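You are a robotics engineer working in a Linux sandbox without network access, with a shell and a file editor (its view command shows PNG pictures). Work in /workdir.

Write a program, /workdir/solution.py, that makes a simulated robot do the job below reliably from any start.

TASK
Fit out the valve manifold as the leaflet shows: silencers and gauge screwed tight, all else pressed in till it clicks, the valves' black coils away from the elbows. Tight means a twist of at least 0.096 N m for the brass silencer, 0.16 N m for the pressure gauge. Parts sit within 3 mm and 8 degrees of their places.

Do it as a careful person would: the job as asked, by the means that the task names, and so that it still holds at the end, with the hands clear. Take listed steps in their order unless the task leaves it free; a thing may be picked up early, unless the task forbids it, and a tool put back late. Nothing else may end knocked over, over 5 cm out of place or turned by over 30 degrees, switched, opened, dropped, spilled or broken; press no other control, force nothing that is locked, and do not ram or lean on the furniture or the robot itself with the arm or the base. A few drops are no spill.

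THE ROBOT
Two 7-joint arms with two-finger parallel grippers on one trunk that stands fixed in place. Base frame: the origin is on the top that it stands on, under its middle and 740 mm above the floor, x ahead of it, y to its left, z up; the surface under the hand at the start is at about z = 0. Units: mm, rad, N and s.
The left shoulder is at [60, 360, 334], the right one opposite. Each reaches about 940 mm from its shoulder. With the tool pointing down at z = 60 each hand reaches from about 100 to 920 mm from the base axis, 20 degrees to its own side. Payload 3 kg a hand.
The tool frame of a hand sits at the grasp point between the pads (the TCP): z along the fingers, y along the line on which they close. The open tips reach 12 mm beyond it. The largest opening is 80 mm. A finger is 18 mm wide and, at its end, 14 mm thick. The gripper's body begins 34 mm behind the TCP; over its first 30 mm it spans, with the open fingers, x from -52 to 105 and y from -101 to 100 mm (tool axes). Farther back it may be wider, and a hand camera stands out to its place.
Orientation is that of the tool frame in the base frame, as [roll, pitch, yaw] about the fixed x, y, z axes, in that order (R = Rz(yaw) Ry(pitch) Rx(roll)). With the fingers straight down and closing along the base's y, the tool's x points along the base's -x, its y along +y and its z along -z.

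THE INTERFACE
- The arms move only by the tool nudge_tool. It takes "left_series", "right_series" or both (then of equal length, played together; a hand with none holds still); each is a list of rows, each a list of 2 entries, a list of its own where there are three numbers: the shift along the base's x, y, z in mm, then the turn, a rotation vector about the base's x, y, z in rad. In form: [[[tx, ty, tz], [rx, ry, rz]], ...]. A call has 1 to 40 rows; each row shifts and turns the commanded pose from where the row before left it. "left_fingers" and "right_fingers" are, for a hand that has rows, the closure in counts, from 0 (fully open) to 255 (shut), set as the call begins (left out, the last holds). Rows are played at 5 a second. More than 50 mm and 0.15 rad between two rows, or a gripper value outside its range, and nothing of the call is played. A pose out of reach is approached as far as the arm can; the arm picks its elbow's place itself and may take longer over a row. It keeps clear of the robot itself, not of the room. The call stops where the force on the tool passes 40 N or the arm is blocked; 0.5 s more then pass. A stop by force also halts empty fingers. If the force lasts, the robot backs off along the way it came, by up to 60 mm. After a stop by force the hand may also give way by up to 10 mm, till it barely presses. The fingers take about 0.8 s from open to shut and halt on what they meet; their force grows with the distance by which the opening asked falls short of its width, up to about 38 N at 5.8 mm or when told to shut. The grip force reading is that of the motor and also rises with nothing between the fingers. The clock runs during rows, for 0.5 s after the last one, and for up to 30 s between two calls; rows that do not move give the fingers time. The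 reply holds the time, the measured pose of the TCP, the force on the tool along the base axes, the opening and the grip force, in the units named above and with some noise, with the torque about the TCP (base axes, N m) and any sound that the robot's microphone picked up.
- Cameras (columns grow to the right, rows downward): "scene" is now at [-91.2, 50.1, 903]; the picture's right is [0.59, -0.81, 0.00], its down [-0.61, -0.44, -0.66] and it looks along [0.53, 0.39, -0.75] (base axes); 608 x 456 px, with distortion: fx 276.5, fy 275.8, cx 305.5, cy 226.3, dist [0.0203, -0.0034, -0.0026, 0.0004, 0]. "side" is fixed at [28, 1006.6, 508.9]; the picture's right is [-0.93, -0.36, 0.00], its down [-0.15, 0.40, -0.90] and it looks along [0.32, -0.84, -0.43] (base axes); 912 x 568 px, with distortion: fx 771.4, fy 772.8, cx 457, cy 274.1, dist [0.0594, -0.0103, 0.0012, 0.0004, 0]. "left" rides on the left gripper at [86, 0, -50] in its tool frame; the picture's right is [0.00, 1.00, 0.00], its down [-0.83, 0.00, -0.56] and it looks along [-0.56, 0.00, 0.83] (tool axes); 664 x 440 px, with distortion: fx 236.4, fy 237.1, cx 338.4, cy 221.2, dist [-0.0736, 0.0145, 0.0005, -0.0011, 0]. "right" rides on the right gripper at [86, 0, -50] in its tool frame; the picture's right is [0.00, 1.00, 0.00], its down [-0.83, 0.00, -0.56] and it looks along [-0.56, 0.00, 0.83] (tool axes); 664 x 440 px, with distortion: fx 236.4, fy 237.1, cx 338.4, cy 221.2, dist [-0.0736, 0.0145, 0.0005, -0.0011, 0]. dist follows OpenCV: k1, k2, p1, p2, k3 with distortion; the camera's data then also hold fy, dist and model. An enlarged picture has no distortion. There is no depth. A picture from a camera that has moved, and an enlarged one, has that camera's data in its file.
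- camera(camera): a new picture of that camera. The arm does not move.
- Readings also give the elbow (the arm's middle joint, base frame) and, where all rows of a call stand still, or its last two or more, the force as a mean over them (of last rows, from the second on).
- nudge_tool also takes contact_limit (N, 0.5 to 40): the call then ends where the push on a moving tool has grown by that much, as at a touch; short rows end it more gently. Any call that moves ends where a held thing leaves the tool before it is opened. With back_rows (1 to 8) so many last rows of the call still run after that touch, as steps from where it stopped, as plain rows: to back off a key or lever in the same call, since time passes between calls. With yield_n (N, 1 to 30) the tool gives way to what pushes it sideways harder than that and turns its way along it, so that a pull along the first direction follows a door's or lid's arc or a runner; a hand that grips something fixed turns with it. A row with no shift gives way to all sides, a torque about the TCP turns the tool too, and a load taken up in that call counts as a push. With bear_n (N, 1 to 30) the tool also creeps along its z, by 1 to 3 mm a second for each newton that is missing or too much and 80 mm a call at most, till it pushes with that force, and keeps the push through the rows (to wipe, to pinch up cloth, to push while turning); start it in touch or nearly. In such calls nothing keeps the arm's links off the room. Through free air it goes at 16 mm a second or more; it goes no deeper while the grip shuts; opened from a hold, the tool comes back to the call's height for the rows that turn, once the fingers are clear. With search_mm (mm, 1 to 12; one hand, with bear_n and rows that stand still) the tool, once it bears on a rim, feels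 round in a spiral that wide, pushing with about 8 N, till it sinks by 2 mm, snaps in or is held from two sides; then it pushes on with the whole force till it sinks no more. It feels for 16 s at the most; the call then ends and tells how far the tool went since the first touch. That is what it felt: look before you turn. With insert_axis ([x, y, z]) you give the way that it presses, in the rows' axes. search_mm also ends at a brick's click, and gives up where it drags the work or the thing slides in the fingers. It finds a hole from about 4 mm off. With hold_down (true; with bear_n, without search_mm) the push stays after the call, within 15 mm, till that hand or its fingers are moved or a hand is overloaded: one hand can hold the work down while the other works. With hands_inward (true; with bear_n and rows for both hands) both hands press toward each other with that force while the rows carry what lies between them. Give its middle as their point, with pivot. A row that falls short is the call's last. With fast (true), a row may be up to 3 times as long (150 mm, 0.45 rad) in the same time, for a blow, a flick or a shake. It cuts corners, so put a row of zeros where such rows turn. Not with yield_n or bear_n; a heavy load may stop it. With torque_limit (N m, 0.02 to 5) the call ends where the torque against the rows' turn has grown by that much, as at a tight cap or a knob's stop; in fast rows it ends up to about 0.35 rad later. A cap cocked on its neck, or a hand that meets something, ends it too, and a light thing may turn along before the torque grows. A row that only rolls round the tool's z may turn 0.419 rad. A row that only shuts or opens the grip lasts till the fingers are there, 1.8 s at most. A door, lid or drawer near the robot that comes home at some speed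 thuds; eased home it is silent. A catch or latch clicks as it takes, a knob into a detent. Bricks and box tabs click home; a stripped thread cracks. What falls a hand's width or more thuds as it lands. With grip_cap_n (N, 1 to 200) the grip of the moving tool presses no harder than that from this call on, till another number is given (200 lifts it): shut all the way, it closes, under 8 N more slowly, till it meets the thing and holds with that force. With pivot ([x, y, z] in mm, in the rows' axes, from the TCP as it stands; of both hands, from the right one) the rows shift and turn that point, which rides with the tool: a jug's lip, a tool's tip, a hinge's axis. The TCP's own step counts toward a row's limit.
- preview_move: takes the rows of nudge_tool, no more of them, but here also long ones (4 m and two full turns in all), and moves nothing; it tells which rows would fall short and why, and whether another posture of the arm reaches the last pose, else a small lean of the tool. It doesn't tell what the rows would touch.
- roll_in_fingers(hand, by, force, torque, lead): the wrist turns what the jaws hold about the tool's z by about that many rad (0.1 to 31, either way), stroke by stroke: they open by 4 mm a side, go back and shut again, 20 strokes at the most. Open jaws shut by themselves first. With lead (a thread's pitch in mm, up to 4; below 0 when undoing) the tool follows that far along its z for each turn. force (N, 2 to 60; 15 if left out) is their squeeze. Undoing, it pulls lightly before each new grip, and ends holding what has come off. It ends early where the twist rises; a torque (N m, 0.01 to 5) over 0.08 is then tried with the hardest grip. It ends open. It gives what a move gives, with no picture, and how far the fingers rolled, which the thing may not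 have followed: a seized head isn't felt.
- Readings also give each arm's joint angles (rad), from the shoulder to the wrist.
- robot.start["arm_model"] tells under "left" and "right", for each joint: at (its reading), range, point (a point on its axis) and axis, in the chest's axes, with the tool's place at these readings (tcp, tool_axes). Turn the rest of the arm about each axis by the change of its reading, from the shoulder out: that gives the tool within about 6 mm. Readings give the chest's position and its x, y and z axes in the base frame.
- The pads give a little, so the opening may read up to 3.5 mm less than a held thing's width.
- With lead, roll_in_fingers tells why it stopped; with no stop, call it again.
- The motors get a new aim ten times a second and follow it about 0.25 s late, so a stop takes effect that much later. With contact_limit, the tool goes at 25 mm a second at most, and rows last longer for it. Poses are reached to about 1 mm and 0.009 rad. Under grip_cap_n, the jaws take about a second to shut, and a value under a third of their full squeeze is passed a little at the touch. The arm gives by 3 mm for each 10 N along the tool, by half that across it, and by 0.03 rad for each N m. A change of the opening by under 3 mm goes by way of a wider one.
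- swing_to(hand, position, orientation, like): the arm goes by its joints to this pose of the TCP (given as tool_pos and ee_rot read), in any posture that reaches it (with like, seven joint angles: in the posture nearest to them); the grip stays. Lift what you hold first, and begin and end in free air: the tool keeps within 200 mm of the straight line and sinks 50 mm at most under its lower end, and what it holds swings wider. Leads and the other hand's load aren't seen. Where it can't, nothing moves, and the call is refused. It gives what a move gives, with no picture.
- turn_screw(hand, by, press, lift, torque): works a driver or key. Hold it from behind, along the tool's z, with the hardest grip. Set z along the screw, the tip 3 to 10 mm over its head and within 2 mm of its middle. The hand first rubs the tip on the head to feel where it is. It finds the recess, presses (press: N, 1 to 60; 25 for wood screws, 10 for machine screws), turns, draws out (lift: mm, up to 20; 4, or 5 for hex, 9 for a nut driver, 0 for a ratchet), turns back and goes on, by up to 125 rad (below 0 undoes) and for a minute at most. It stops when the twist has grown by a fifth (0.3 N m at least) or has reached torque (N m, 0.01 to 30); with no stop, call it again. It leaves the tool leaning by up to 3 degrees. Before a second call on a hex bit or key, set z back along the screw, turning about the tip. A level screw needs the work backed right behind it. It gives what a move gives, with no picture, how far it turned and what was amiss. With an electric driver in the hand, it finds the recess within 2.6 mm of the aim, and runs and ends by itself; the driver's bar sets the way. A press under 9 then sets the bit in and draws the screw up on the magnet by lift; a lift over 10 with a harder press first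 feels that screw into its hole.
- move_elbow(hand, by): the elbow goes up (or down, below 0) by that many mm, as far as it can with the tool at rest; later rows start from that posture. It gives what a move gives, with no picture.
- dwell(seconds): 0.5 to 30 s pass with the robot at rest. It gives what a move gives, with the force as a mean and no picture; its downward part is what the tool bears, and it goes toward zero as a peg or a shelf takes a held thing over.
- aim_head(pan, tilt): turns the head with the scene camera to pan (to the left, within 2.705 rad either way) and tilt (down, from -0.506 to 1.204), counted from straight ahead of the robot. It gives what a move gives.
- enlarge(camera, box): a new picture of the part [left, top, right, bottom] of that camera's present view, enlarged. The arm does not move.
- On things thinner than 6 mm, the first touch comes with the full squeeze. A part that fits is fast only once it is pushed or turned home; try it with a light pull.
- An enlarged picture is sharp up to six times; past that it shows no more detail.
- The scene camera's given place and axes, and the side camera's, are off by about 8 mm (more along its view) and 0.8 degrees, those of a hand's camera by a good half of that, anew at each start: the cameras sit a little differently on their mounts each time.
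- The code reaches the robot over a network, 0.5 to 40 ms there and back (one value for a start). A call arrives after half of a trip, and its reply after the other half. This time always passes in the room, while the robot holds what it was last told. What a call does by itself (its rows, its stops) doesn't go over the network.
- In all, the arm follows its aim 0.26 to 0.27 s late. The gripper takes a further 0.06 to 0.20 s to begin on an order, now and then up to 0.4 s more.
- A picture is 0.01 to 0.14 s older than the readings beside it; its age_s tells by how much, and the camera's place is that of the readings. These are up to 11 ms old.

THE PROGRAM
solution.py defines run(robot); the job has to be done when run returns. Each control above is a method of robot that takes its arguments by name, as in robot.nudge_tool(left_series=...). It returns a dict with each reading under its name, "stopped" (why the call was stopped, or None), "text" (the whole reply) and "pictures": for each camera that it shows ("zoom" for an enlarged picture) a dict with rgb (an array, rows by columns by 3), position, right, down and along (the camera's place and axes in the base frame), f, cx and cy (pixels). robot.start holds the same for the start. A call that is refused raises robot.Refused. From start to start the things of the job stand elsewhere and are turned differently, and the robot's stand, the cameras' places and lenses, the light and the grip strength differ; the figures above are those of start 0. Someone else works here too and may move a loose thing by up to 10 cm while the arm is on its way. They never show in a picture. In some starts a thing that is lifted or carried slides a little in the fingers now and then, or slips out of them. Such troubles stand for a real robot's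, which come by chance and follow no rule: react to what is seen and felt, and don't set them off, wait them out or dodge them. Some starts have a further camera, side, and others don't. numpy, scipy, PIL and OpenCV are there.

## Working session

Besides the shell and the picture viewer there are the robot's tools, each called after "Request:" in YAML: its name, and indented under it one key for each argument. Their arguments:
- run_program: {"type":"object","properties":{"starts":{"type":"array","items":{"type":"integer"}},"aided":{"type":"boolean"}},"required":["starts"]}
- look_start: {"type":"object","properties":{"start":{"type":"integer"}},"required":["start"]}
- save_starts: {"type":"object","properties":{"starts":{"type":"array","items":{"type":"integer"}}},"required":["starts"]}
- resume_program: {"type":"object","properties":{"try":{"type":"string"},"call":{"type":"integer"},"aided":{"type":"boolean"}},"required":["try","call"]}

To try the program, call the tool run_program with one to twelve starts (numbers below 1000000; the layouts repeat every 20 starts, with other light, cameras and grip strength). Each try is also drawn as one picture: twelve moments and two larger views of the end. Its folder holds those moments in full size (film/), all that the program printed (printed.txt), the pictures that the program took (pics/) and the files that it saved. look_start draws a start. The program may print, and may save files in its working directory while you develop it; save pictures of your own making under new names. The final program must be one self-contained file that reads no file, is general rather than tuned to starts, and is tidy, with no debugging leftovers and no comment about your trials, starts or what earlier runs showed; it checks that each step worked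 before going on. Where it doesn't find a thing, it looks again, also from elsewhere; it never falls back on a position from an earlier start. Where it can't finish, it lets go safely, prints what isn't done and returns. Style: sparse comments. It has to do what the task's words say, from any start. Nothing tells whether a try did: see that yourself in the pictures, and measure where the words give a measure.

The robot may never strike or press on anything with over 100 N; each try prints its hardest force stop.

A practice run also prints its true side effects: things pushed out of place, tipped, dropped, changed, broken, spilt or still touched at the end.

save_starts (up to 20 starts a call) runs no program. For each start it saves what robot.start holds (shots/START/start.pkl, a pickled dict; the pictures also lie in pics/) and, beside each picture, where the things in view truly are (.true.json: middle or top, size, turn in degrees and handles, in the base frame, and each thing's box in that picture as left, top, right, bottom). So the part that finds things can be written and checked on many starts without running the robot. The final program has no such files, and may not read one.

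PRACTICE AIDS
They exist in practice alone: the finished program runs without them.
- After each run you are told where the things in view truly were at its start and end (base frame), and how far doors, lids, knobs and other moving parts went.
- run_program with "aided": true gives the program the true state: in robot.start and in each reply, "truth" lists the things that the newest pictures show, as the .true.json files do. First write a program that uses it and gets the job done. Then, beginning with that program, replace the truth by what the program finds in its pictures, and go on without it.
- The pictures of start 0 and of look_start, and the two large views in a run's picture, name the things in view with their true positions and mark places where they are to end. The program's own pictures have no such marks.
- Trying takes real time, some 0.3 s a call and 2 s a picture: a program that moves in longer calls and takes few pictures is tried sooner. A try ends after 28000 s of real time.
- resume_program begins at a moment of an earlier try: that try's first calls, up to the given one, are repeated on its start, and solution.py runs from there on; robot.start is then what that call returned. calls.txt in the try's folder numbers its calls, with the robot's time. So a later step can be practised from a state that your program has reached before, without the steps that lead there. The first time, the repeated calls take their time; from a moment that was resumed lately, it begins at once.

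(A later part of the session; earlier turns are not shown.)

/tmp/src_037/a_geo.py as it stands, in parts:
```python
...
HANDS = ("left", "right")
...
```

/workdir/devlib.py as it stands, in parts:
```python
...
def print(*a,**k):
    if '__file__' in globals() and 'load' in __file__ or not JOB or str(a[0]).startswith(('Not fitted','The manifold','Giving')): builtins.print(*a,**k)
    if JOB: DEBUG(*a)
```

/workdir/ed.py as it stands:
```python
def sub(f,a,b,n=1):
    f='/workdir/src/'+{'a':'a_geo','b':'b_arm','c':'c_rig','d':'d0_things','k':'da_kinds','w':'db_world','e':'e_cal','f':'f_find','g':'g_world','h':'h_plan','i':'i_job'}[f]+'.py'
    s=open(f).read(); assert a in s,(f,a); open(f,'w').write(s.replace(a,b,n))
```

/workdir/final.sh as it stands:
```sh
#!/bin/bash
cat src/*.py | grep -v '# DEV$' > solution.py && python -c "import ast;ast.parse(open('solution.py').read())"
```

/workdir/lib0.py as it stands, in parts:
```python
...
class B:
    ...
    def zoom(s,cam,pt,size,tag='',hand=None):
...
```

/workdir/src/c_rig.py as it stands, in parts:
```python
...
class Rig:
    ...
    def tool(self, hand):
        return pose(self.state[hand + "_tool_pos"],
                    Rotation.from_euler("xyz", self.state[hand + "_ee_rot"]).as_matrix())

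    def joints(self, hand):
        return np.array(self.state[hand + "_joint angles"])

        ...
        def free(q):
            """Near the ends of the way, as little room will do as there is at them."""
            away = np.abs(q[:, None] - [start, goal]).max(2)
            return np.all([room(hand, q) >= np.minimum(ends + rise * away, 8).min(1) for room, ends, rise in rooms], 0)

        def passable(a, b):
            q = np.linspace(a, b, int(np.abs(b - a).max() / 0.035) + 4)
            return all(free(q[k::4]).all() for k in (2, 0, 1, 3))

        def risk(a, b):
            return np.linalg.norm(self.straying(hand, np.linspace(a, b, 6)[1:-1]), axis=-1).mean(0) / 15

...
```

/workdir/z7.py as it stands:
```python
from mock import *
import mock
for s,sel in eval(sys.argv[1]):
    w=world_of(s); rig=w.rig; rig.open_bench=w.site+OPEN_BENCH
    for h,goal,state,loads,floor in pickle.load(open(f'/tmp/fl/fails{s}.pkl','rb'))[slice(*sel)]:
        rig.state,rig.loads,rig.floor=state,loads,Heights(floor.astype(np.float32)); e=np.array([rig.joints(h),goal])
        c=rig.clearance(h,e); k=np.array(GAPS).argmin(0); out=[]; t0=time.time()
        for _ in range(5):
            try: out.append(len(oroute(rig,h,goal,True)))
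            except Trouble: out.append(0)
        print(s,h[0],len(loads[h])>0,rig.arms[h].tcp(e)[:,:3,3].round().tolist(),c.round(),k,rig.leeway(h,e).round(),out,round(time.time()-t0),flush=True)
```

```bash
cd /workdir && python - <<'E'
from ed import sub
sub('c','''        self.aims = {h: self.tool(h) for h in HANDS}
''','''        self.aims = {h: self.tool(h) for h in HANDS}
        self.trails = {h: collections.deque([self.joints(h)], 8) for h in HANDS}
''')
sub('c','''        nodes, known = np.array([start, goal]), {(0, 1): direct and passable(start, goal)}
        if known[0, 1] and (not loaded or risk(start, goal) < 0.5):
            return [goal]
''','''        known = {(0, 1): direct and passable(start, goal)}
        if known[0, 1] and (not loaded or risk(start, goal) < 0.5):
            return [goal]
        trail = np.array(self.trails[hand])
        apart = np.abs(trail[:, None] - [start, goal]).max(2).min(1) > 0.1
        nodes = np.vstack([start, goal, trail[apart & free(trail)]])
''')
sub('c','''                self.aims[hand] = self.tool(hand) if reply["stopped"] else T
''','''                self.aims[hand] = self.tool(hand) if reply["stopped"] else T
                self.trails[hand].append(self.joints(hand))
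''')
E
mkdir -p /tmp/fl; cp /tmp/fails21.pkl /tmp/fl/; (timeout 200 python z7.py "[(21,(0,1))]" > /tmp/a0.txt 2>&1; timeout 300 python mock.py 22 >> /tmp/a0.txt 2>&1 ) & timeout 400 python mock.py 21 37; wait; cat /tmp/a0.txt
```

```text
21 90s silr silr gaur blur oralR put orar blar put blar grel elbr elbr elblR put elbr plur CARRY n53/859 far67 edge3 high22 near0 right0 []
37 72s silr silr gaur blur oral blal put blar grel pass elbr elbr elblR put elbr plur CARRY n52/945 far15 edge8 high0 near0 right0 []
21 l False [[210.0, 62.0, 176.0], [327.0, 320.0, 1070.0]] [16. 43.] [4 3] [inf inf] [0, 5, 4, 3, 3] 20
22 153s silr sill put sill pass plurA put gaul pass blul pass orar blal pass grer elbr elbr elbrR put elbl pass plul pass CARRY n67/1005 far4 edge0 high0 near0 right0 []
```

```bash
cd /workdir && ./final.sh && cp solution.py /tmp/sol_038.py && rm -rf /tmp/src_038 && cp -r src /tmp/src_038 && tail -22 solution.py && grep -c DEV solution.py; md5sum solution.py
```

```text
    def undone(self):
        return [kind.name for kind, hole in STEPS if not getattr(self.world.occupant(hole), "fast", False)]

    def finish(self):
        """Puts down a part that is still held and takes the arms away."""
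        for _ in range(3):
            with contextlib.suppress(Trouble):
                if self.part:
                    self.put_down(Planner(self.world, self.part).putting(self.hand, self.grip))
        for hand in HANDS * 2:
            with contextlib.suppress(Trouble):
                self.rig.park(hand)


def run(robot):
    job = Job(robot)
    try:
        job.work()
    except Hopeless as reason:
        print(f"Giving up: {reason}.")
    job.finish()
    print("Not fitted: " + ", ".join(job.undone()) if job.undone() else "The manifold is fitted out.")
0
20064e61993dec514742d83c7ea11b10  solution.py
```

Request:
run_program:
  starts: [200,203,204,205,206,209,215]

```text
start 200: the program ran to its end; ended at 1581 s after 843 calls; force stops 0; side effects: none; picture: runs/038_start200/film.png
truly, at the start (base frame, mm): blue valve middle [377.0, 404.0, 27.0], turned -97.0 degrees; orange valve middle [455.0, 503.0, 35.0], turned -90.0 degrees; green valve middle [275.0, 502.0, 27.0], turned 175.0 degrees; blanking module middle [455.0, 347.0, 23.0], turned -90.0 degrees; elbow connector middle [390.0, 317.0, 19.0], turned -170.0 degrees; elbow connector middle [583.0, 49.0, 19.0], turned 160.0 degrees; elbow connector middle [392.0, 135.0, 7.0], turned -29.0 degrees; stop plug middle [342.0, 530.0, 17.0], turned -6.0 degrees; brass silencer middle [360.0, 360.0, 23.0], turned -62.0 degrees; brass silencer middle [345.0, 141.0, 23.0], turned 146.0 degrees; pressure gauge middle [403.0, 47.0, 22.0], turned -3.0 degrees; valve holder middle [455.0, 425.0, 10.0], turned -90.0 degrees; leaflet middle [624.0, 300.0, 133.0], turned -90.0 degrees; fitting holder middle [449.0, 173.0, 10.0], turned -81.0 degrees; output flange middle [460.0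, -20.0, 7.0], turned -90.0 degrees; third main switch middle [620.0, 693.0, 8.0], turned to 90.0 degrees (shut 0.0, open 90.0)
truly, at the end (base frame, mm): blue valve middle [314.0, 363.0, 41.0], turned -90.0 degrees; orange valve middle [314.0, 327.0, 41.0], turned -90.0 degrees; green valve middle [314.0, 255.0, 41.0], turned -90.0 degrees; blanking module middle [314.0, 291.0, 29.0], turned -90.0 degrees; elbow connector middle [263.0, 362.0, 31.0], turned -84.0 degrees; elbow connector middle [263.0, 255.0, 31.0], turned -90.0 degrees; elbow connector middle [263.0, 327.0, 31.0], turned -92.0 degrees; stop plug middle [266.0, 291.0, 29.0], turned -52.0 degrees; brass silencer middle [274.0, 409.0, 41.0], turned -35.0 degrees; brass silencer middle [326.0, 409.0, 41.0], turned -28.0 degrees; pressure gauge middle [300.0, 197.0, 39.0], turned -86.0 degrees
truly, parts that move: third main switch turns from 0 (shut) to 90 (open) degrees: 90 at the start, 90 to 90 on the way, 90 at the end
elbow: the part has slipped out of the fingers
elbow: the part has slipped out of the fingers
The manifold is fitted out.

start 203: the program ran to its end; ended at 1235 s after 639 calls; force stops 0; side effects: none; picture: runs/038_start203/film.png
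truly, at the start (base frame, mm): blue valve middle [459.0, 246.0, 35.0], turned -90.0 degrees; orange valve middle [376.0, 332.0, 9.0], turned 24.0 degrees; green valve middle [455.0, 435.0, 27.0], turned -74.0 degrees; blanking module middle [383.0, 197.0, 15.0], turned -168.0 degrees; elbow connector middle [357.0, -82.0, 19.0], turned 50.0 degrees; elbow connector middle [254.0, -77.0, 19.0], turned -104.0 degrees; elbow connector middle [551.0, -106.0, 19.0], turned -160.0 degrees; stop plug middle [341.0, -29.0, 17.0], turned 86.0 degrees; brass silencer middle [488.0, -139.0, 23.0], turned 172.0 degrees; brass silencer middle [381.0, 69.0, 23.0], turned 58.0 degrees; pressure gauge middle [422.0, -113.0, 22.0], turned 35.0 degrees; leaflet middle [624.0, 150.0, 133.0], turned -90.0 degrees; valve holder middle [459.0, 272.0, 10.0], turned -90.0 degrees; leaflet middle [624.0, -390.0, 133.0], turned -90.0 degrees; pin carrier middle [455.0, -265.0, 29.0], turned -75.0 degrees; output flange middle [460.0, -170.0, 7.0], turned -90.0 degrees
truly, at the end (base frame, mm): blue valve middle [314.0, 213.0, 41.0], turned -90.0 degrees; orange valve middle [314.0, 176.0, 41.0], turned -90.0 degrees; green valve middle [314.0, 105.0, 41.0], turned -90.0 degrees; blanking module middle [314.0, 141.0, 29.0], turned -90.0 degrees; elbow connector middle [263.0, 213.0, 31.0], turned -89.0 degrees; elbow connector middle [263.0, 177.0, 31.0], turned -90.0 degrees; elbow connector middle [263.0, 105.0, 31.0], turned -90.0 degrees; stop plug middle [266.0, 141.0, 29.0], turned 161.0 degrees; brass silencer middle [326.0, 259.0, 41.0], turned 28.0 degrees; brass silencer middle [274.0, 259.0, 41.0], turned -56.0 degrees; pressure gauge middle [300.0, 47.0, 39.0], turned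 45.0 degrees
truly, parts that move: third main switch turns from 0 (shut) to 90 (open) degrees: 90 at the start, 90 to 90 on the way, 90 at the end
The manifold is fitted out.

start 204: the program ran to its end; ended at 1398 s after 672 calls; force stops 0; side effects: none; picture: runs/038_start204/film.png
truly, at the start (base frame, mm): blue valve middle [316.0, 195.0, 27.0], turned -15.0 degrees; orange valve middle [268.0, 392.0, 27.0], turned -134.0 degrees; green valve middle [279.0, 321.0, 27.0], turned -118.0 degrees; blanking module middle [430.0, 434.0, 15.0], turned 48.0 degrees; elbow connector middle [296.0, -14.0, 19.0], turned -11.0 degrees; elbow connector middle [326.0, 33.0, 19.0], turned 32.0 degrees; elbow connector middle [196.0, -39.0, 19.0], turned 71.0 degrees; stop plug middle [332.0, -50.0, 17.0], turned 114.0 degrees; brass silencer middle [371.0, 150.0, 9.0], turned 53.0 degrees; brass silencer middle [332.0, 129.0, 23.0], turned 12.0 degrees; pressure gauge middle [459.0, -133.0, 22.0], turned -3.0 degrees; output flange middle [421.0, -172.0, 7.0], turned -91.0 degrees; leaflet middle [568.0, 163.0, 133.0], turned -91.0 degrees; valve holder middle [405.0, 275.0, 10.0], turned -90.0 degrees; pin carrier middle [405.0, -265.0, 29.0], turned -75.0 degrees; fitting holder middle [405.0, 25.0, 10.0], turned -90.0 degrees
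truly, at the end (base frame, mm): blue valve middle [264.0, 212.0, 41.0], turned -90.0 degrees; orange valve middle [264.0, 177.0, 41.0], turned -90.0 degrees; green valve middle [264.0, 105.0, 41.0], turned -90.0 degrees; blanking module middle [264.0, 141.0, 29.0], turned -90.0 degrees; elbow connector middle [213.0, 177.0, 31.0], turned -90.0 degrees; elbow connector middle [213.0, 213.0, 31.0], turned -91.0 degrees; elbow connector middle [213.0, 105.0, 31.0], turned -90.0 degrees; stop plug middle [216.0, 141.0, 29.0], turned -7.0 degrees; brass silencer middle [276.0, 259.0, 41.0], turned 96.0 degrees; brass silencer middle [224.0, 259.0, 41.0], turned -39.0 degrees; pressure gauge middle [250.0, 47.0, 39.0], turned 139.0 degrees
truly, parts that move: third main switch turns from 0 (shut) to 90 (open) degrees: 90 at the start, 90 to 90 on the way, 90 at the end
The manifold is fitted out.

start 205: the program ran to its end; ended at 1527 s after 758 calls; force stops 0; side effects: none; picture: runs/038_start205/film.png
truly, at the start (base frame, mm): blue valve middle [399.0, 252.0, 35.0], turned -93.0 degrees; orange valve middle [369.0, 385.0, 35.0], turned 142.0 degrees; green valve middle [456.0, 433.0, 27.0], turned -120.0 degrees; blanking module middle [248.0, -57.0, 15.0], turned 97.0 degrees; elbow connector middle [318.0, 60.0, 7.0], turned -122.0 degrees; elbow connector middle [310.0, 226.0, 19.0], turned -63.0 degrees; elbow connector middle [324.0, 31.0, 10.0], turned 23.0 degrees; stop plug middle [316.0, 304.0, 17.0], turned -67.0 degrees; brass silencer middle [354.0, -135.0, 23.0], turned -104.0 degrees; brass silencer middle [430.0, 3.0, 35.0], turned -90.0 degrees; pressure gauge middle [436.0, -122.0, 21.0], turned 3.0 degrees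; leaflet middle [574.0, 150.0, 133.0], turned -90.0 degrees; valve holder middle [400.0, 278.0, 10.0], turned -93.0 degrees; third main switch middle [570.0, 543.0, 8.0], turned to 90.0 degrees (shut 0.0, open 90.0); fitting holder middle [405.0, 25.0, 10.0], turned -90.0 degrees; output flange middle [410.0, -171.0, 7.0], turned -90.0 degrees
truly, at the end (base frame, mm): blue valve middle [264.0, 213.0, 41.0], turned -90.0 degrees; orange valve middle [264.0, 177.0, 41.0], turned -90.0 degrees; green valve middle [264.0, 105.0, 41.0], turned -90.0 degrees; blanking module middle [264.0, 141.0, 29.0], turned -90.0 degrees; elbow connector middle [213.0, 105.0, 31.0], turned -91.0 degrees; elbow connector middle [213.0, 213.0, 31.0], turned -90.0 degrees; elbow connector middle [213.0, 177.0, 31.0], turned -90.0 degrees; stop plug middle [216.0, 141.0, 29.0], turned -146.0 degrees; brass silencer middle [276.0, 259.0, 41.0], turned 76.0 degrees; brass silencer middle [224.0, 259.0, 41.0], turned 64.0 degrees; pressure gauge middle [250.0, 47.0, 39.0], turned 4.0 degrees
truly, parts that move: third main switch turns from 0 (shut) to 90 (open) degrees: 90 at the start, 90 to 90 on the way, 90 at the end
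blanking module: the part has slipped out of the fingers
The manifold is fitted out.

start 206: the program ran to its end; ended at 1233 s after 623 calls; force stops 0; side effects: none; picture: runs/038_start206/film.png
truly, at the start (base frame, mm): blue valve middle [304.0, 468.0, 27.0], turned -25.0 degrees; orange valve middle [366.0, 412.0, 27.0], turned 31.0 degrees; green valve middle [464.0, 338.0, 35.0], turned -94.0 degrees; blanking module middle [362.0, 335.0, 15.0], turned 68.0 degrees; elbow connector middle [364.0, 214.0, 19.0], turned 150.0 degrees; elbow connector middle [362.0, 102.0, 19.0], turned -46.0 degrees; elbow connector middle [477.0, 105.0, 25.0], turned -90.0 degrees; stop plug middle [270.0, 44.0, 17.0], turned 111.0 degrees; brass silencer middle [358.0, 162.0, 23.0], turned -32.0 degrees; brass silencer middle [416.0, -93.0, 23.0], turned -30.0 degrees; pressure gauge middle [364.0, 3.0, 22.0], turned -32.0 degrees; leaflet middle [624.0, 200.0, 133.0], turned -90.0 degrees; fitting holder middle [455.0, 75.0, 10.0], turned -90.0 degrees; output flange middle [460.0, -120.0, 7.0], turned -90.0 degrees; valve holder middle [462.0, 312.0, 10.0], turned -94.0 degrees; third main switch middle [620.0, 593.0, 8.0], turned to 90.0 degrees (shut 0.0, open 90.0)
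truly, at the end (base frame, mm): blue valve middle [314.0, 263.0, 41.0], turned -90.0 degrees; orange valve middle [314.0, 227.0, 41.0], turned -90.0 degrees; green valve middle [314.0, 155.0, 41.0], turned -90.0 degrees; blanking module middle [314.0, 191.0, 29.0], turned -90.0 degrees; elbow connector middle [263.0, 155.0, 31.0], turned -89.0 degrees; elbow connector middle [263.0, 227.0, 31.0], turned -91.0 degrees; elbow connector middle [263.0, 263.0, 31.0], turned -90.0 degrees; stop plug middle [266.0, 191.0, 29.0], turned -145.0 degrees; brass silencer middle [326.0, 309.0, 41.0], turned 113.0 degrees; brass silencer middle [274.0, 309.0, 41.0], turned -80.0 degrees; pressure gauge middle [300.0, 97.0, 39.0], turned 105.0 degrees
truly, parts that move: third main switch turns from 0 (shut) to 90 (open) degrees: 90 at the start, 90 to 90 on the way, 90 at the end
gauge: the part has slipped out of the fingers
The manifold is fitted out.

start 209: the program ran to its end; ended at 1074 s after 575 calls; force stops 0; side effects: none; picture: runs/038_start209/film.png
truly, at the start (base frame, mm): blue valve middle [455.0, 299.0, 35.0], turned -90.0 degrees; orange valve middle [417.0, 481.0, 27.0], turned -63.0 degrees; green valve middle [571.0, 467.0, 27.0], turned 120.0 degrees; blanking module middle [248.0, 429.0, 15.0], turned -93.0 degrees; elbow connector middle [377.0, 302.0, 19.0], turned -106.0 degrees; elbow connector middle [300.0, -6.0, 19.0], turned -88.0 degrees; elbow connector middle [559.0, -73.0, 19.0], turned -24.0 degrees; stop plug middle [388.0, 375.0, 17.0], turned 156.0 degrees; brass silencer middle [374.0, 113.0, 23.0], turned 27.0 degrees; brass silencer middle [429.0, -78.0, 23.0], turned 91.0 degrees; pressure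 gauge middle [371.0, 204.0, 17.0], turned -49.0 degrees; leaflet middle [609.0, 203.0, 133.0], turned -90.0 degrees; fitting holder middle [455.0, 75.0, 10.0], turned -90.0 degrees; output flange middle [460.0, -120.0, 7.0], turned -90.0 degrees; valve holder middle [455.0, 325.0, 10.0], turned -90.0 degrees; third main switch middle [621.0, 592.0, 8.0], turned to 90.0 degrees (shut 0.0, open 90.0)
truly, at the end (base frame, mm): blue valve middle [314.0, 263.0, 41.0], turned -90.0 degrees; orange valve middle [314.0, 227.0, 41.0], turned -90.0 degrees; green valve middle [588.0, 374.0, 12.0], turned 0.0 degrees; blanking module middle [314.0, 191.0, 29.0], turned -90.0 degrees; elbow connector middle [377.0, 302.0, 19.0], turned -106.0 degrees; elbow connector middle [300.0, -6.0, 19.0], turned -88.0 degrees; elbow connector middle [559.0, -73.0, 19.0], turned -24.0 degrees; stop plug middle [388.0, 375.0, 17.0], turned 156.0 degrees; brass silencer middle [274.0, 309.0, 41.0], turned -56.0 degrees; brass silencer middle [326.0, 309.0, 41.0], turned -158.0 degrees; pressure gauge middle [300.0, 97.0, 39.0], turned 91.0 degrees
truly, parts that move: third main switch turns from 0 (shut) to 90 (open) degrees: 90 at the start, 90 to 90 on the way, 90 at the end
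green valve: stopped (left hand): the held thing left the tool; the commanded pose is now the measured one
Giving up: no green valve is to be found.
Not fitted: green valve, elbow, elbow, elbow, plug

start 215: the program ran to its end; ended at 1830 s after 870 calls; force stops 1, the hardest at 69 N; side effects: none; picture: runs/038_start215/film.png
truly, at the start (base frame, mm): blue valve middle [312.0, 480.0, 27.0], turned 10.0 degrees; orange valve middle [511.0, 459.0, 27.0], turned 170.0 degrees; green valve middle [330.0, 150.0, 27.0], turned -8.0 degrees; blanking module middle [307.0, 403.0, 15.0], turned -39.0 degrees; elbow connector middle [312.0, 273.0, 19.0], turned -160.0 degrees; elbow connector middle [325.0, 335.0, 19.0], turned 44.0 degrees; elbow connector middle [270.0, 4.0, 19.0], turned -28.0 degrees; stop plug middle [222.0, 20.0, 17.0], turned 18.0 degrees; brass silencer middle [438.0, -72.0, 23.0], turned -84.0 degrees; brass silencer middle [386.0, -105.0, 23.0], turned 104.0 degrees; pressure gauge middle [324.0, -59.0, 22.0], turned 20.0 degrees; leaflet middle [569.0, 155.0, 133.0], turned -89.0 degrees; fitting holder middle [405.0, 75.0, 10.0], turned -90.0 degrees; output flange middle [407.0, -135.0, 7.0], turned -85.0 degrees; third main switch middle [571.0, 592.0, 8.0], turned to 90.0 degrees (shut 0.0, open 90.0); pin carrier middle [405.0, -215.0, 29.0], turned -75.0 degrees
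truly, at the end (base frame, mm): blue valve middle [264.0, 263.0, 42.0], turned -90.0 degrees; orange valve middle [264.0, 227.0, 41.0], turned -90.0 degrees; green valve middle [264.0, 155.0, 41.0], turned -90.0 degrees; blanking module middle [264.0, 191.0, 29.0], turned -90.0 degrees; elbow connector middle [213.0, 155.0, 31.0], turned -86.0 degrees; elbow connector middle [213.0, 227.0, 31.0], turned -91.0 degrees; elbow connector middle [213.0, 263.0, 31.0], turned -91.0 degrees; stop plug middle [216.0, 191.0, 29.0], turned -12.0 degrees; brass silencer middle [224.0, 309.0, 41.0], turned 177.0 degrees; brass silencer middle [276.0, 309.0, 41.0], turned 84.0 degrees; pressure gauge middle [250.0, 97.0, 39.0], turned 87.0 degrees
truly, parts that move: third main switch turns from 0 (shut) to 90 (open) degrees: 90 at the start, 90 to 90 on the way, 90 at the end
blanking module: the part has slipped out of the fingers
green valve: the part has slipped out of the fingers
The manifold is fitted out.
```

```bash
cd /workdir; awk '{print NF}' runs/038_start215/calls.txt | sort | uniq -c; awk 'NF>4' runs/038_start215/calls.txt | head -5 | cut -c1-200; ls runs/038_start209/pics | wc -l; ls runs/038_start209/pics | tail -4; python - <<'E'
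import json,glob,numpy as np
for run in ('038_start209',):
    calls=[l.split() for l in open(f'runs/{run}/calls.txt') if l[0].isdigit()]
    en=[c for c in calls if c[3]=='enlarge']; fs=sorted(glob.glob(f'runs/{run}/pics/*zoom.json')); print(len(en),len(fs))
    for c,f in list(zip(en,fs))[88:104]:
        p=json.load(open(f)); print(c[:2],f[-13:],np.round(p['position']),np.round(p['along'],2))
E
```

```text
    862 4
392
616_zoom.json
616_zoom.png
619_zoom.json
619_zoom.png
192 192
['317', '753.9'] 356_zoom.json [313. 274. 186.] [-0.01 -0.08 -1.  ]
['322', '765.7'] 362_zoom.json [243. 343. 128.] [ 0.04  0.58 -0.82]
['331', '777.9'] 371_zoom.json [244. 343. 143.] [ 0.04  0.58 -0.82]
['332', '778.0'] 372_zoom.json [380. 205. 188.] [-0.35  0.83 -0.44]
['344', '798.0'] 386_zoom.json [316. 105. 144.] [-0.01  0.57 -0.82]
['347', '801.7'] 389_zoom.json [316. 105. 144.] [-0.01  0.57 -0.82]
['348', '801.9'] 390_zoom.json [444. -34. 187.] [-0.35  0.83 -0.44]
['354', '809.8'] 397_zoom.json [316. 111. 162.] [-0.02  0.47 -0.88]
['367', '827.1'] 410_zoom.json [314. 111. 162.] [-0.01  0.47 -0.88]
['374', '840.0'] 417_zoom.json [563. 559. 140.] [ 0.06 -0.63 -0.78]
['385', '854.4'] 429_zoom.json [562. 560. 160.] [ 0.06 -0.63 -0.78]
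['386', '854.5'] 430_zoom.json [408. 186. 224.] [ 0.54  0.72 -0.44]
['394', '867.6'] 438_zoom.json [522. 362. 351.] [ 0.33 -0.   -0.94]
['396', '868.8'] 440_zoom.json [489. 422. 350.] [ 0.08 -0.   -1.  ]
['399', '871.4'] 443_zoom.json [484. 299. 361.] [ 0.07 -0.   -1.  ]
['400', '871.4'] 444_zoom.json [484. 299. 361.] [ 0.07 -0.   -1.  ]
```

View /workdir/runs/038_start215/film.png

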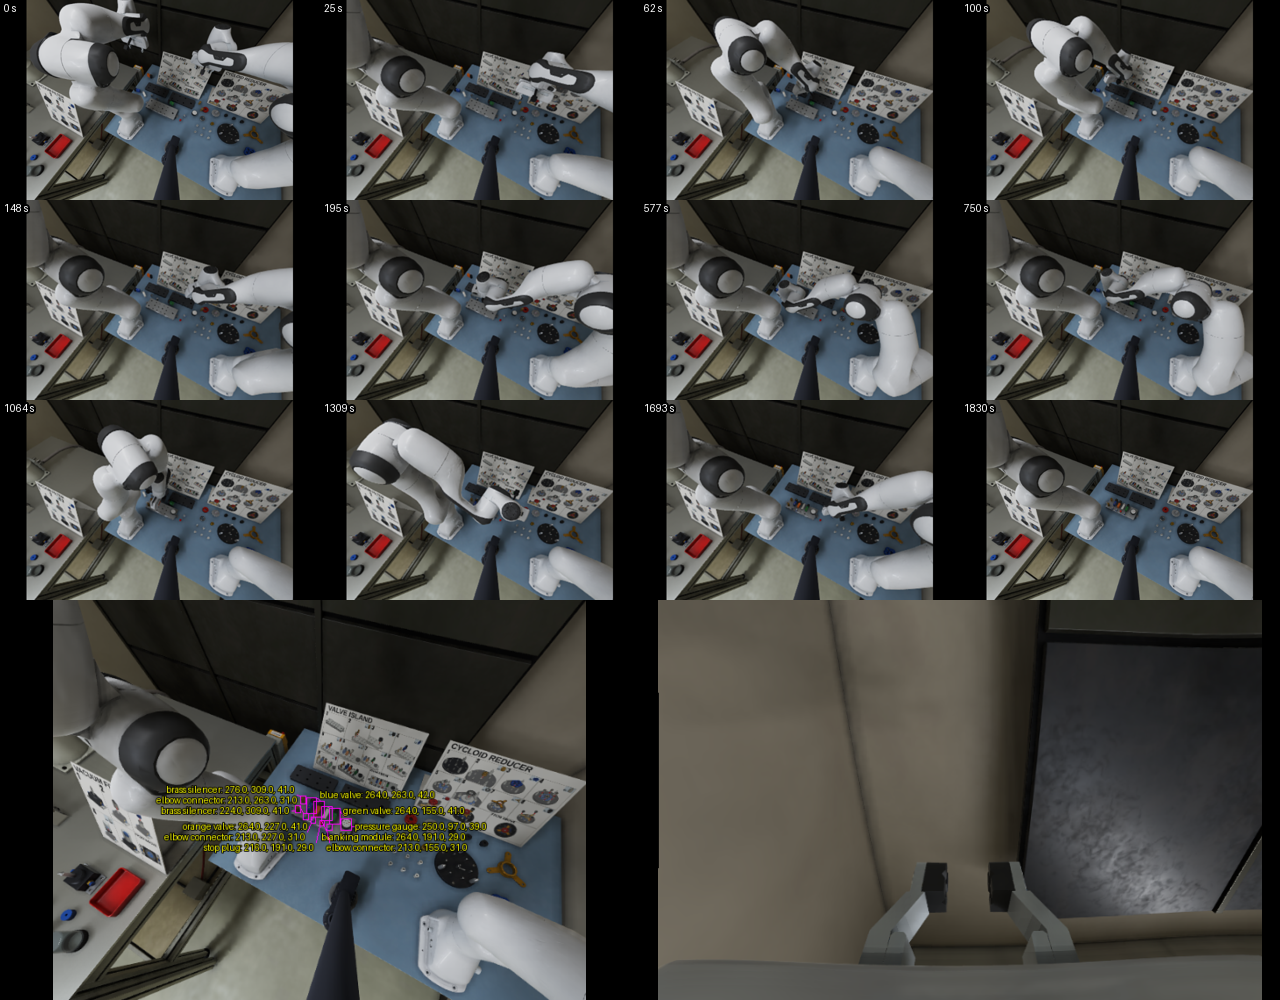

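```bash
cd /workdir && sed -n 373,394p runs/038_start209/calls.txt | tr '\n' ';'; python - <<'E'
import cv2,numpy as np
d='runs/038_start209/pics/'
ims=[cv2.resize(cv2.imread(d+f'{k}_zoom.png'),(664,440)) for k in (417,429,430,440)]
cv2.imwrite('v/a.png',np.vstack([np.hstack(ims[:2]),np.hstack(ims[2:])]))
E
ls runs/038_start215/; ls runs/038_start215/pics | grep -v zoom
```

```text
373 839.9 s swing_to;374 840.0 s enlarge;375 841.0 s nudge_tool;376 843.6 s nudge_tool;377 845.3 s nudge_tool;378 846.9 s nudge_tool;379 847.6 s nudge_tool;380 848.4 s nudge_tool;381 850.4 s swing_to;382 851.9 s swing_to;383 853.4 s swing_to;384 854.4 s swing_to;385 854.4 s enlarge;386 854.5 s enlarge;387 856.5 s swing_to;388 858.0 s swing_to;389 859.6 s swing_to;390 862.4 s swing_to;391 863.2 s nudge_tool;392 864.4 s nudge_tool;393 867.6 s swing_to;394 867.6 s enlarge;calls.txt
film
film.png
pics
printed.txt
solution.py
000_left.json
000_left.png
000_right.json
000_right.png
000_scene.json
000_scene.png
000_side.json
000_side.png
```

View /workdir/v/a.png

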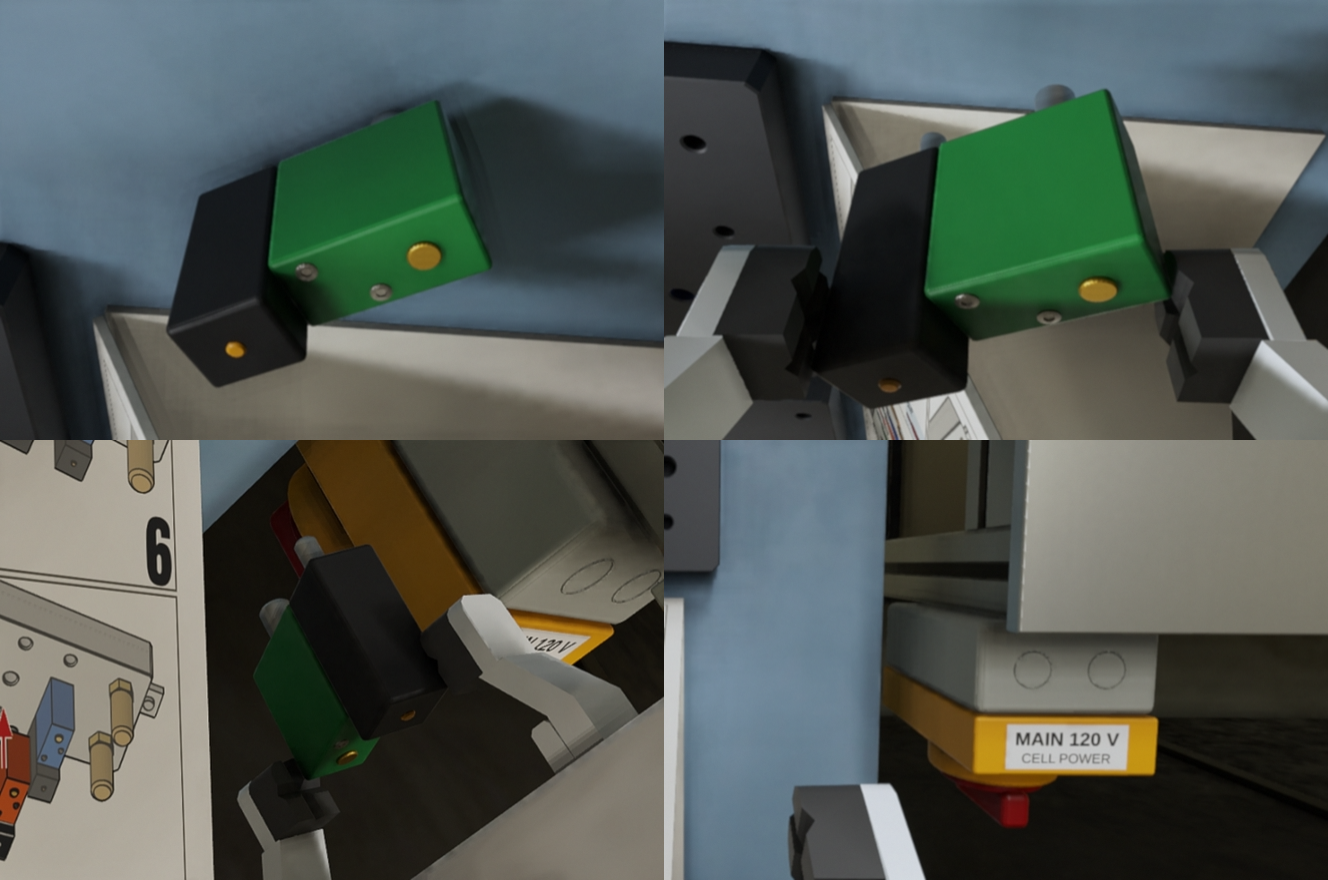

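```bash
cd /workdir && grep "call.*passed its limit" runs/0[23]*/debug.txt | sed 's/(the readings.*//' | cut -c1-230 | tail -14; python - <<'E'
import json,glob,numpy as np
run='038_start215'
calls=[l.split() for l in open(f'runs/{run}/calls.txt') if l[0].isdigit()]
fs=iter(sorted(glob.glob(f'runs/{run}/pics/*zoom.json'),key=lambda f:int(f.split('/')[-1].split('_')[0])))
out=[];t=0;line=''
for c in calls:
    dt=float(c[1])-t; t=float(c[1])
    if c[3]=='enlarge':
        p=json.load(open(next(fs))); line+=f" E{np.round(p['position']).astype(int).tolist()}".replace(', ',',')
        if len(line)>110: out.append(f"{c[0]}:{line}"); line=''
    else: line+=f" {c[3][0]}{dt:.1f}"
print('\n'.join(out[14:]))
E
```

```text
runs/028_start43/debug.txt:3051 #173       call 718 nudge_tool left [397.1, -39.7, 222.0] [-1.7, 0.4, -0.9] [0.01, 0.0, 0.0] 23.10 {'stopped': 'stopped in row 6 (right hand): the force on the tool passed its limit at 47 N 
runs/029_start49/debug.txt:1394 #95       call 326 swing_to left [607.9, 397.2, 214.6] [-0.2, 1.9, -0.1] [0.0, 0.01, -0.02] 39.20 {'stopped': 'stopped (left hand): the force on the tool passed its limit at 40 N 
runs/030_start52/debug.txt:777 #64       call 159 nudge_tool left [223.8, 459.1, 54.7] [0.0, -1.1, 1.7] [-0.01, -0.02, 0.01] 16.80 {'stopped': 'stopped in row 13 (left hand): the force on the tool passed its limit at 40 N 
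runs/034_start72/debug.txt:1356 #97       call 359 nudge_tool left [264.3, 377.0, 53.3] [0.8, 0.8, -0.7] [0.02, 0.04, 0.05] 55.50 {'stopped': 'stopped in row 13 (left hand): the force on the tool passed its limit at 45 N 
runs/034_start75/debug.txt:1694 #117       call 476 swing_to left [488.9, -2.3, 258.2] [0.1, 0.1, -0.1] [-0.04, 0.0, -0.01] 64.60 {'stopped': 'stopped (left hand): the force on the tool passed its limit at 40 N 
227: n5.0 s3.9 s0.9 E[400,-15,131] n1.1 n2.5 n1.6 n1.6 n0.8 n0.7 s2.2 s2.1 E[399,-16,148] E[366,195,192] s2.6 s2.1 s1.8 s1.5 s0.8 E[250,186,152]
247: n0.8 n1.6 n1.6 n3.2 n3.1 r70.0 r36.7 n0.7 n1.5 n0.8 E[255,10,156] s5.6 s1.9 n1.3 s1.2 s2.4 s2.5 s1.3 s1.3 E[328,390,145]
271: n1.1 n2.5 n1.2 n1.6 n0.7 n0.7 s2.6 s1.6 E[329,391,165] E[181,254,200] s2.9 s2.4 s1.6 s1.5 s1.8 s1.9 s1.8 s1.7 s1.7 s1.9 s1.2 s1.4 s0.9 E[174,262,163]
294: s4.0 s3.0 s2.4 s1.5 s1.4 s0.7 E[174,262,163] E[133,38,200] s2.4 s1.2 s1.9 s2.0 n0.7 s2.2 s1.4 s2.8 s1.6 s1.5 s2.2 s2.5 s2.6 s0.8 E[197,249,158]
319: n1.0 n1.1 n1.5 n3.1 n3.0 n1.4 n1.2 n1.0 E[199,248,157] n3.9 s2.1 s4.5 s1.5 E[595,443,147] n1.1 n2.5 n1.7 n1.6 n0.7 n0.7 s2.9 s2.3 s2.2 s1.9 E[595,444,169]
339: E[261,250,227] s2.3 s1.4 s1.7 s2.4 s2.6 s2.4 s1.6 s1.6 s1.5 s1.7 s2.3 s1.6 s2.3 E[263,313,168] s2.1 s1.7 s1.8 s1.0 E[264,312,168]
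359: E[394,1,200] s1.8 s1.7 s2.5 s1.5 s2.2 s1.8 E[264,317,165] n0.8 n1.5 n1.7 n3.2 n3.1 n0.9 n1.0 n0.9 n1.6 n1.6 n0.7 E[266,317,164]
377: n5.7 s2.2 s5.0 s0.8 E[373,349,132] n1.1 n2.5 n1.7 n2.2 n0.7 n0.8 n0.7 n1.1 s2.0 s3.7 s1.0 E[348,319,351] E[348,319,351]
390: s2.2 E[248,388,351] E[248,388,351] s2.1 E[347,420,351] E[347,420,351] E[347,420,351] s3.2 E[380,373,187] s2.9 s2.0 s1.2 E[335,539,187]
409: s7.1 s2.1 s2.2 n0.9 s1.1 s2.7 s2.6 s1.1 E[255,463,170] n2.6 n2.6 n1.4 n1.6 n0.7 n0.8 s2.5 s2.2 E[254,463,174] E[387,616,257]
426: s4.0 s2.2 s1.3 s2.8 s0.8 n1.1 s1.2 s2.6 s1.5 E[451,31,239] E[460,164,257] n2.1 n2.6 n1.4 n1.1 n2.4 E[450,95,237]
444: E[463,-36,258] s2.3 s2.5 s0.8 s3.6 s1.9 s2.0 s1.7 s2.3 s1.4 s2.0 s1.7 E[263,130,169] s1.3 s2.3 s1.6 s1.7 E[263,130,169]
464: E[428,54,263] s2.3 s1.4 s1.7 s0.7 s1.1 s0.9 E[265,129,169] n0.8 n1.6 n1.6 n3.1 n8.5 n3.2 n0.9 n0.9 n1.2 n1.7 n0.7 E[264,130,169]
489: s3.4 s1.8 s2.1 s1.5 n0.9 s1.9 s1.7 E[245,162,134] n1.0 n2.6 n1.4 n1.6 n0.8 n0.7 s1.0 s2.6 s2.1 s2.1 n0.7 n1.2 s1.3 s2.0 s2.1 s3.5 E[381,-70,351]
499: E[381,-70,351] s3.5 E[280,-1,351] E[280,-1,351] E[280,-1,351] E[280,-1,351] s1.1 E[380,71,350] E[380,71,351] E[380,71,351]
509: s2.4 E[478,293,360] E[478,293,360] E[478,293,360] s2.0 E[498,492,361] E[498,492,361] s4.8 E[338,462,360] E[338,462,360]
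521: E[338,462,360] s2.0 s2.1 s1.6 s2.3 E[410,77,362] E[410,77,362] E[410,77,362] E[410,77,362] s2.4 E[250,66,361] E[250,66,361]
531: E[250,66,361] E[250,66,361] s1.5 E[420,-144,360] E[420,-144,360] s1.8 E[240,-133,361] E[240,-133,361] s6.7 E[265,230,190]
543: s3.0 E[431,274,190] s1.8 E[416,213,191] s3.0 E[251,169,190] s1.7 E[268,115,182] s3.1 E[433,160,182] s2.1 E[325,81,190]
564: s2.0 E[282,-84,190] s1.5 E[330,-102,192] s2.9 E[374,62,192] n5.6 s6.0 s0.9 E[266,222,152] n1.9 n2.5 n1.6 n1.6 n1.0 n0.7 s1.1 s2.1 s2.1 s0.9 E[267,221,157]
581: E[372,476,185] s1.9 s2.1 s2.1 s2.5 s1.0 E[239,-59,154] s1.2 s2.6 s1.4 E[239,-59,154] E[430,165,181] s3.0 s2.6 s0.7 s0.8 E[242,-60,156]
598: n1.9 n3.4 n0.7 n0.9 n1.6 n0.8 s1.6 s1.5 E[239,45,182] s3.1 E[264,-123,208] s5.8 s3.0 n2.0 s2.1 s1.9 E[209,-59,131]
621: n1.8 n2.5 n1.7 n1.6 n0.9 n0.7 s2.2 s2.7 s2.8 s1.1 E[209,-58,134] E[499,-225,181] s2.3 s2.8 s2.7 s0.8 s1.4 s2.7 s2.8 n1.3 s2.0 s1.8 E[260,18,130]
637: E[365,-156,278] n2.1 n2.6 n0.9 n1.4 n2.4 E[317,-129,235] E[251,73,173] s2.3 s2.4 s2.4 s0.7 s2.3 s1.7 s1.7 E[179,154,163]
662: s2.5 s2.1 s0.8 E[179,154,163] E[394,379,199] s1.4 s2.1 s2.1 s2.2 s0.8 E[180,155,171] n0.8 n1.6 n2.1 n3.1 n1.0 n0.9 n0.9 n1.0 n0.9 n0.9 n1.5 n1.5 n0.7 E[181,153,170]
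679: n4.1 s1.5 s6.5 s1.1 E[312,82,131] n1.1 n2.5 n0.9 n1.6 n0.7 n0.8 s1.3 s2.0 s1.9 s1.3 E[313,82,149] E[516,91,190]
702: s2.5 s2.1 s2.0 s0.7 s2.1 s2.4 s0.8 s0.8 n1.1 E[301,264,150] n0.8 n1.5 n1.6 n3.1 n3.1 n1.0 n0.9 n0.9 n1.0 n1.3 n1.5 n0.8 E[302,260,147]
720: n4.2 s1.9 s2.4 E[384,276,140] n1.1 n2.6 n0.9 n1.6 n0.7 n0.7 s1.4 s2.1 s2.0 s1.1 s0.9 n1.3 E[384,276,158] E[456,559,191]
744: s2.1 s2.9 s1.3 s2.9 s1.9 s1.8 s1.5 s1.2 E[129,226,158] n0.8 n1.6 n1.8 n3.1 n3.1 n1.0 n0.9 n0.9 n1.0 n0.9 n0.9 n1.4 n1.5 n0.7 E[128,225,155]
764: n2.8 s1.6 s2.0 E[246,274,161] n1.4 n2.5 n1.1 n1.6 n0.7 n0.8 s2.2 s2.1 E[246,273,174] E[356,529,192] s2.6 s2.3 s1.8 s1.8 s1.8 E[240,-102,175]
789: n1.9 n3.4 n0.7 n1.5 n1.6 n0.8 s1.1 s2.3 E[184,2,192] s1.7 E[350,46,192] n2.2 s2.2 s0.8 E[218,-17,128] n1.1 n2.5 n1.2 n1.5 n0.8 n0.8 s1.4 s2.8 s1.6 E[217,-17,147]
813: E[532,29,191] s2.1 s2.1 s2.2 s2.4 s2.9 s1.7 s1.7 E[128,155,148] n0.9 n1.5 n1.7 n3.1 n3.1 n1.0 n0.9 n0.9 n1.0 n0.9 n0.9 n1.4 n1.5 n0.7 E[129,153,148]
836: n5.9 s2.2 s2.2 E[148,-22,135] n1.1 n2.5 n1.1 n1.6 n0.7 n0.8 s1.2 s2.1 s2.1 s0.9 E[146,-22,157] E[478,19,189] s1.6 s2.1 s2.3 s0.7 s2.3 s1.2 E[131,192,155]
856: n0.9 n1.6 n1.7 n3.1 n3.2 n0.9 n0.9 n0.9 n1.0 n0.9 n0.9 n1.2 n1.5 n0.7 E[131,189,153] s1.8 E[150,202,241] s1.3 s2.7 E[307,160,241]
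```

```bash
cd /workdir && grep -B6 -A5 "call.*passed its limit" runs/034_start72/debug.txt runs/030_start52/debug.txt -h | cut -c1-420; sed -n 294,304p runs/038_start215/calls.txt
```

```text
1313 #96 [c347] onward 3.79 inf
1313 #96 [c347] insert left 3.79 65.00 0.77 [15.03 -0.42 28.  ]
1340 #97 [c354]  glance 1.58 1.63 [ 0.3  0.2 -0.2 -0.1  0.2  0.5]
1347 #97       call 357 nudge_tool left [263.8, 376.5, 64.8] [-0.6, 0.6, -0.3] [-0.01, 0.0, 0.0] 55.50 {'stopped': "stopped in row 6 (left hand): the force on the tool changed by as much as was asked; the commanded pose now lies on the row's line, as far along as th", 'stopped in row 6 (left hand)': "the force on the tool changed by as much as was asked; the commanded pose now lies on the row's line, as far along as 
1347 #97 [c357]  lowered 1.20 [-0.6  0.6 -0.3]
1351 #97 [c358]  searched 7.80 [-0.8  0.   8.3] [ 0.6  0.1  4.2  0.1  0.  -0.1] {'yield_n': 1}
1356 #97       call 359 nudge_tool left [264.3, 377.0, 53.3] [0.8, 0.8, -0.7] [0.02, 0.04, 0.05] 55.50 {'stopped': 'stopped in row 13 (left hand): the force on the tool passed its limit at 45 N (the readings are from after the stop); the commanded pose is now the me', 'heard': 'snap', 'stopped in row 13 (left hand)': 'the force on the tool passed its limit at 45 N (the readings are from after the stop); the commanded
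1356 #97 [c359]  pressed [ 0.8  0.8 -0.7] -0.70 True
1356 #97 [c359]  eased [ 0.8  0.8 -0.7] -0.70
1361 #98 [c363]  judged orange valve [264.1 377.9  40.2] t0.0 y-0 1.63 -0.76 [False False] True
1362 #98 [c363]  ahead elbow 13.04 inf
1362 #98 [c363] pick blanking module [404.2 500.8  22.9] t1.2 y-1 left 4.41 56.00 69.00 1.22 False False
--
751 #63 [c150] refused left [ 0.09 -0.01  0.33  2.34  1.87 -0.18  0.23] [-1.04 -0.02  1.34  2.18  2.65 -0.37  0.07] 2 [-0.   -0.46  0.    0.96  0.    1.29  0.  ] swing_to was refused: it found no way there; nothing moved
753 #63   swing dev left [-0.48 -0.01  0.83  2.26  2.26 -0.28  0.15] [ 0.56  0.   -0.56  0.01 -0.03 -0.01  0.03]
756 #63   swing dev left [-1.04 -0.02  1.34  2.18  2.65 -0.37  0.07] [ 1.12  0.01 -1.1   0.01 -0.05 -0.    0.05]
765 #64 [c155]  glance 1.39 1.53 [-1.1  0.1  0.3 -0.1 -0.1 -0. ]
771 #64       call 158 nudge_tool left [223.1, 459.1, 61.1] [-0.4, 0.0, 0.2] [0.0, 0.0, 0.0] 16.80 {'stopped': "stopped in row 5 (left hand): the force on the tool changed by as much as was asked; the commanded pose now lies on the row's line, as far along as th", 'stopped in row 5 (left hand)': "the force on the tool changed by as much as was asked; the commanded pose now lies on the row's line, as far along as the 
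771 #64 [c158]  lowered 1.58 [-0.4  0.   0.2]
777 #64       call 159 nudge_tool left [223.8, 459.1, 54.7] [0.0, -1.1, 1.7] [-0.01, -0.02, 0.01] 16.80 {'stopped': 'stopped in row 13 (left hand): the force on the tool passed its limit at 40 N (the readings are from after the stop); the commanded pose is now the me', 'stops so far': '1, the hardest at 40 N', 'stopped in row 13 (left hand)': 'the force on the tool passed its limit at 40 N (the readings are from afte
777 #64 [c159]  searched 7.98 [ 0.  -1.1  1.7] [ 1.  -0.1  1.   0.5  0.1  0.2] {'yield_n': 1}
783 #64       call 160 nudge_tool left [224.0, 459.1, 55.6] [-0.7, 0.5, 0.4] [-0.03, -0.01, 0.0] 16.80 {'stops so far': '1, the hardest at 40 N'}
783 #64 [c160]  pressed [-0.7  0.5  0.4] 1.92 False
784 #64       call 161 nudge_tool left [224.0, 459.1, 55.7] [1.2, -1.2, -1.7] [-0.02, -0.02, 0.02] 16.80 {'stops so far': '1, the hardest at 40 N'}
852 #64       call 162 roll_in_fingers left [223.6, 459.2, 54.8] [0.3, 0.3, -0.4] [-0.01, -0.02, 0.06] 28.00 {'stops so far': '1, the hardest at 40 N', 'fingers rolled': '7.505', 'strokes': '7'}
294 993.1 s enlarge
295 994.1 s nudge_tool
296 995.2 s nudge_tool
297 996.7 s nudge_tool
298 999.8 s nudge_tool
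299 1002.8 s nudge_tool
300 1004.2 s nudge_tool
301 1005.4 s nudge_tool
302 1006.4 s nudge_tool
303 1006.5 s enlarge
304 1010.4 s nudge_tool
```

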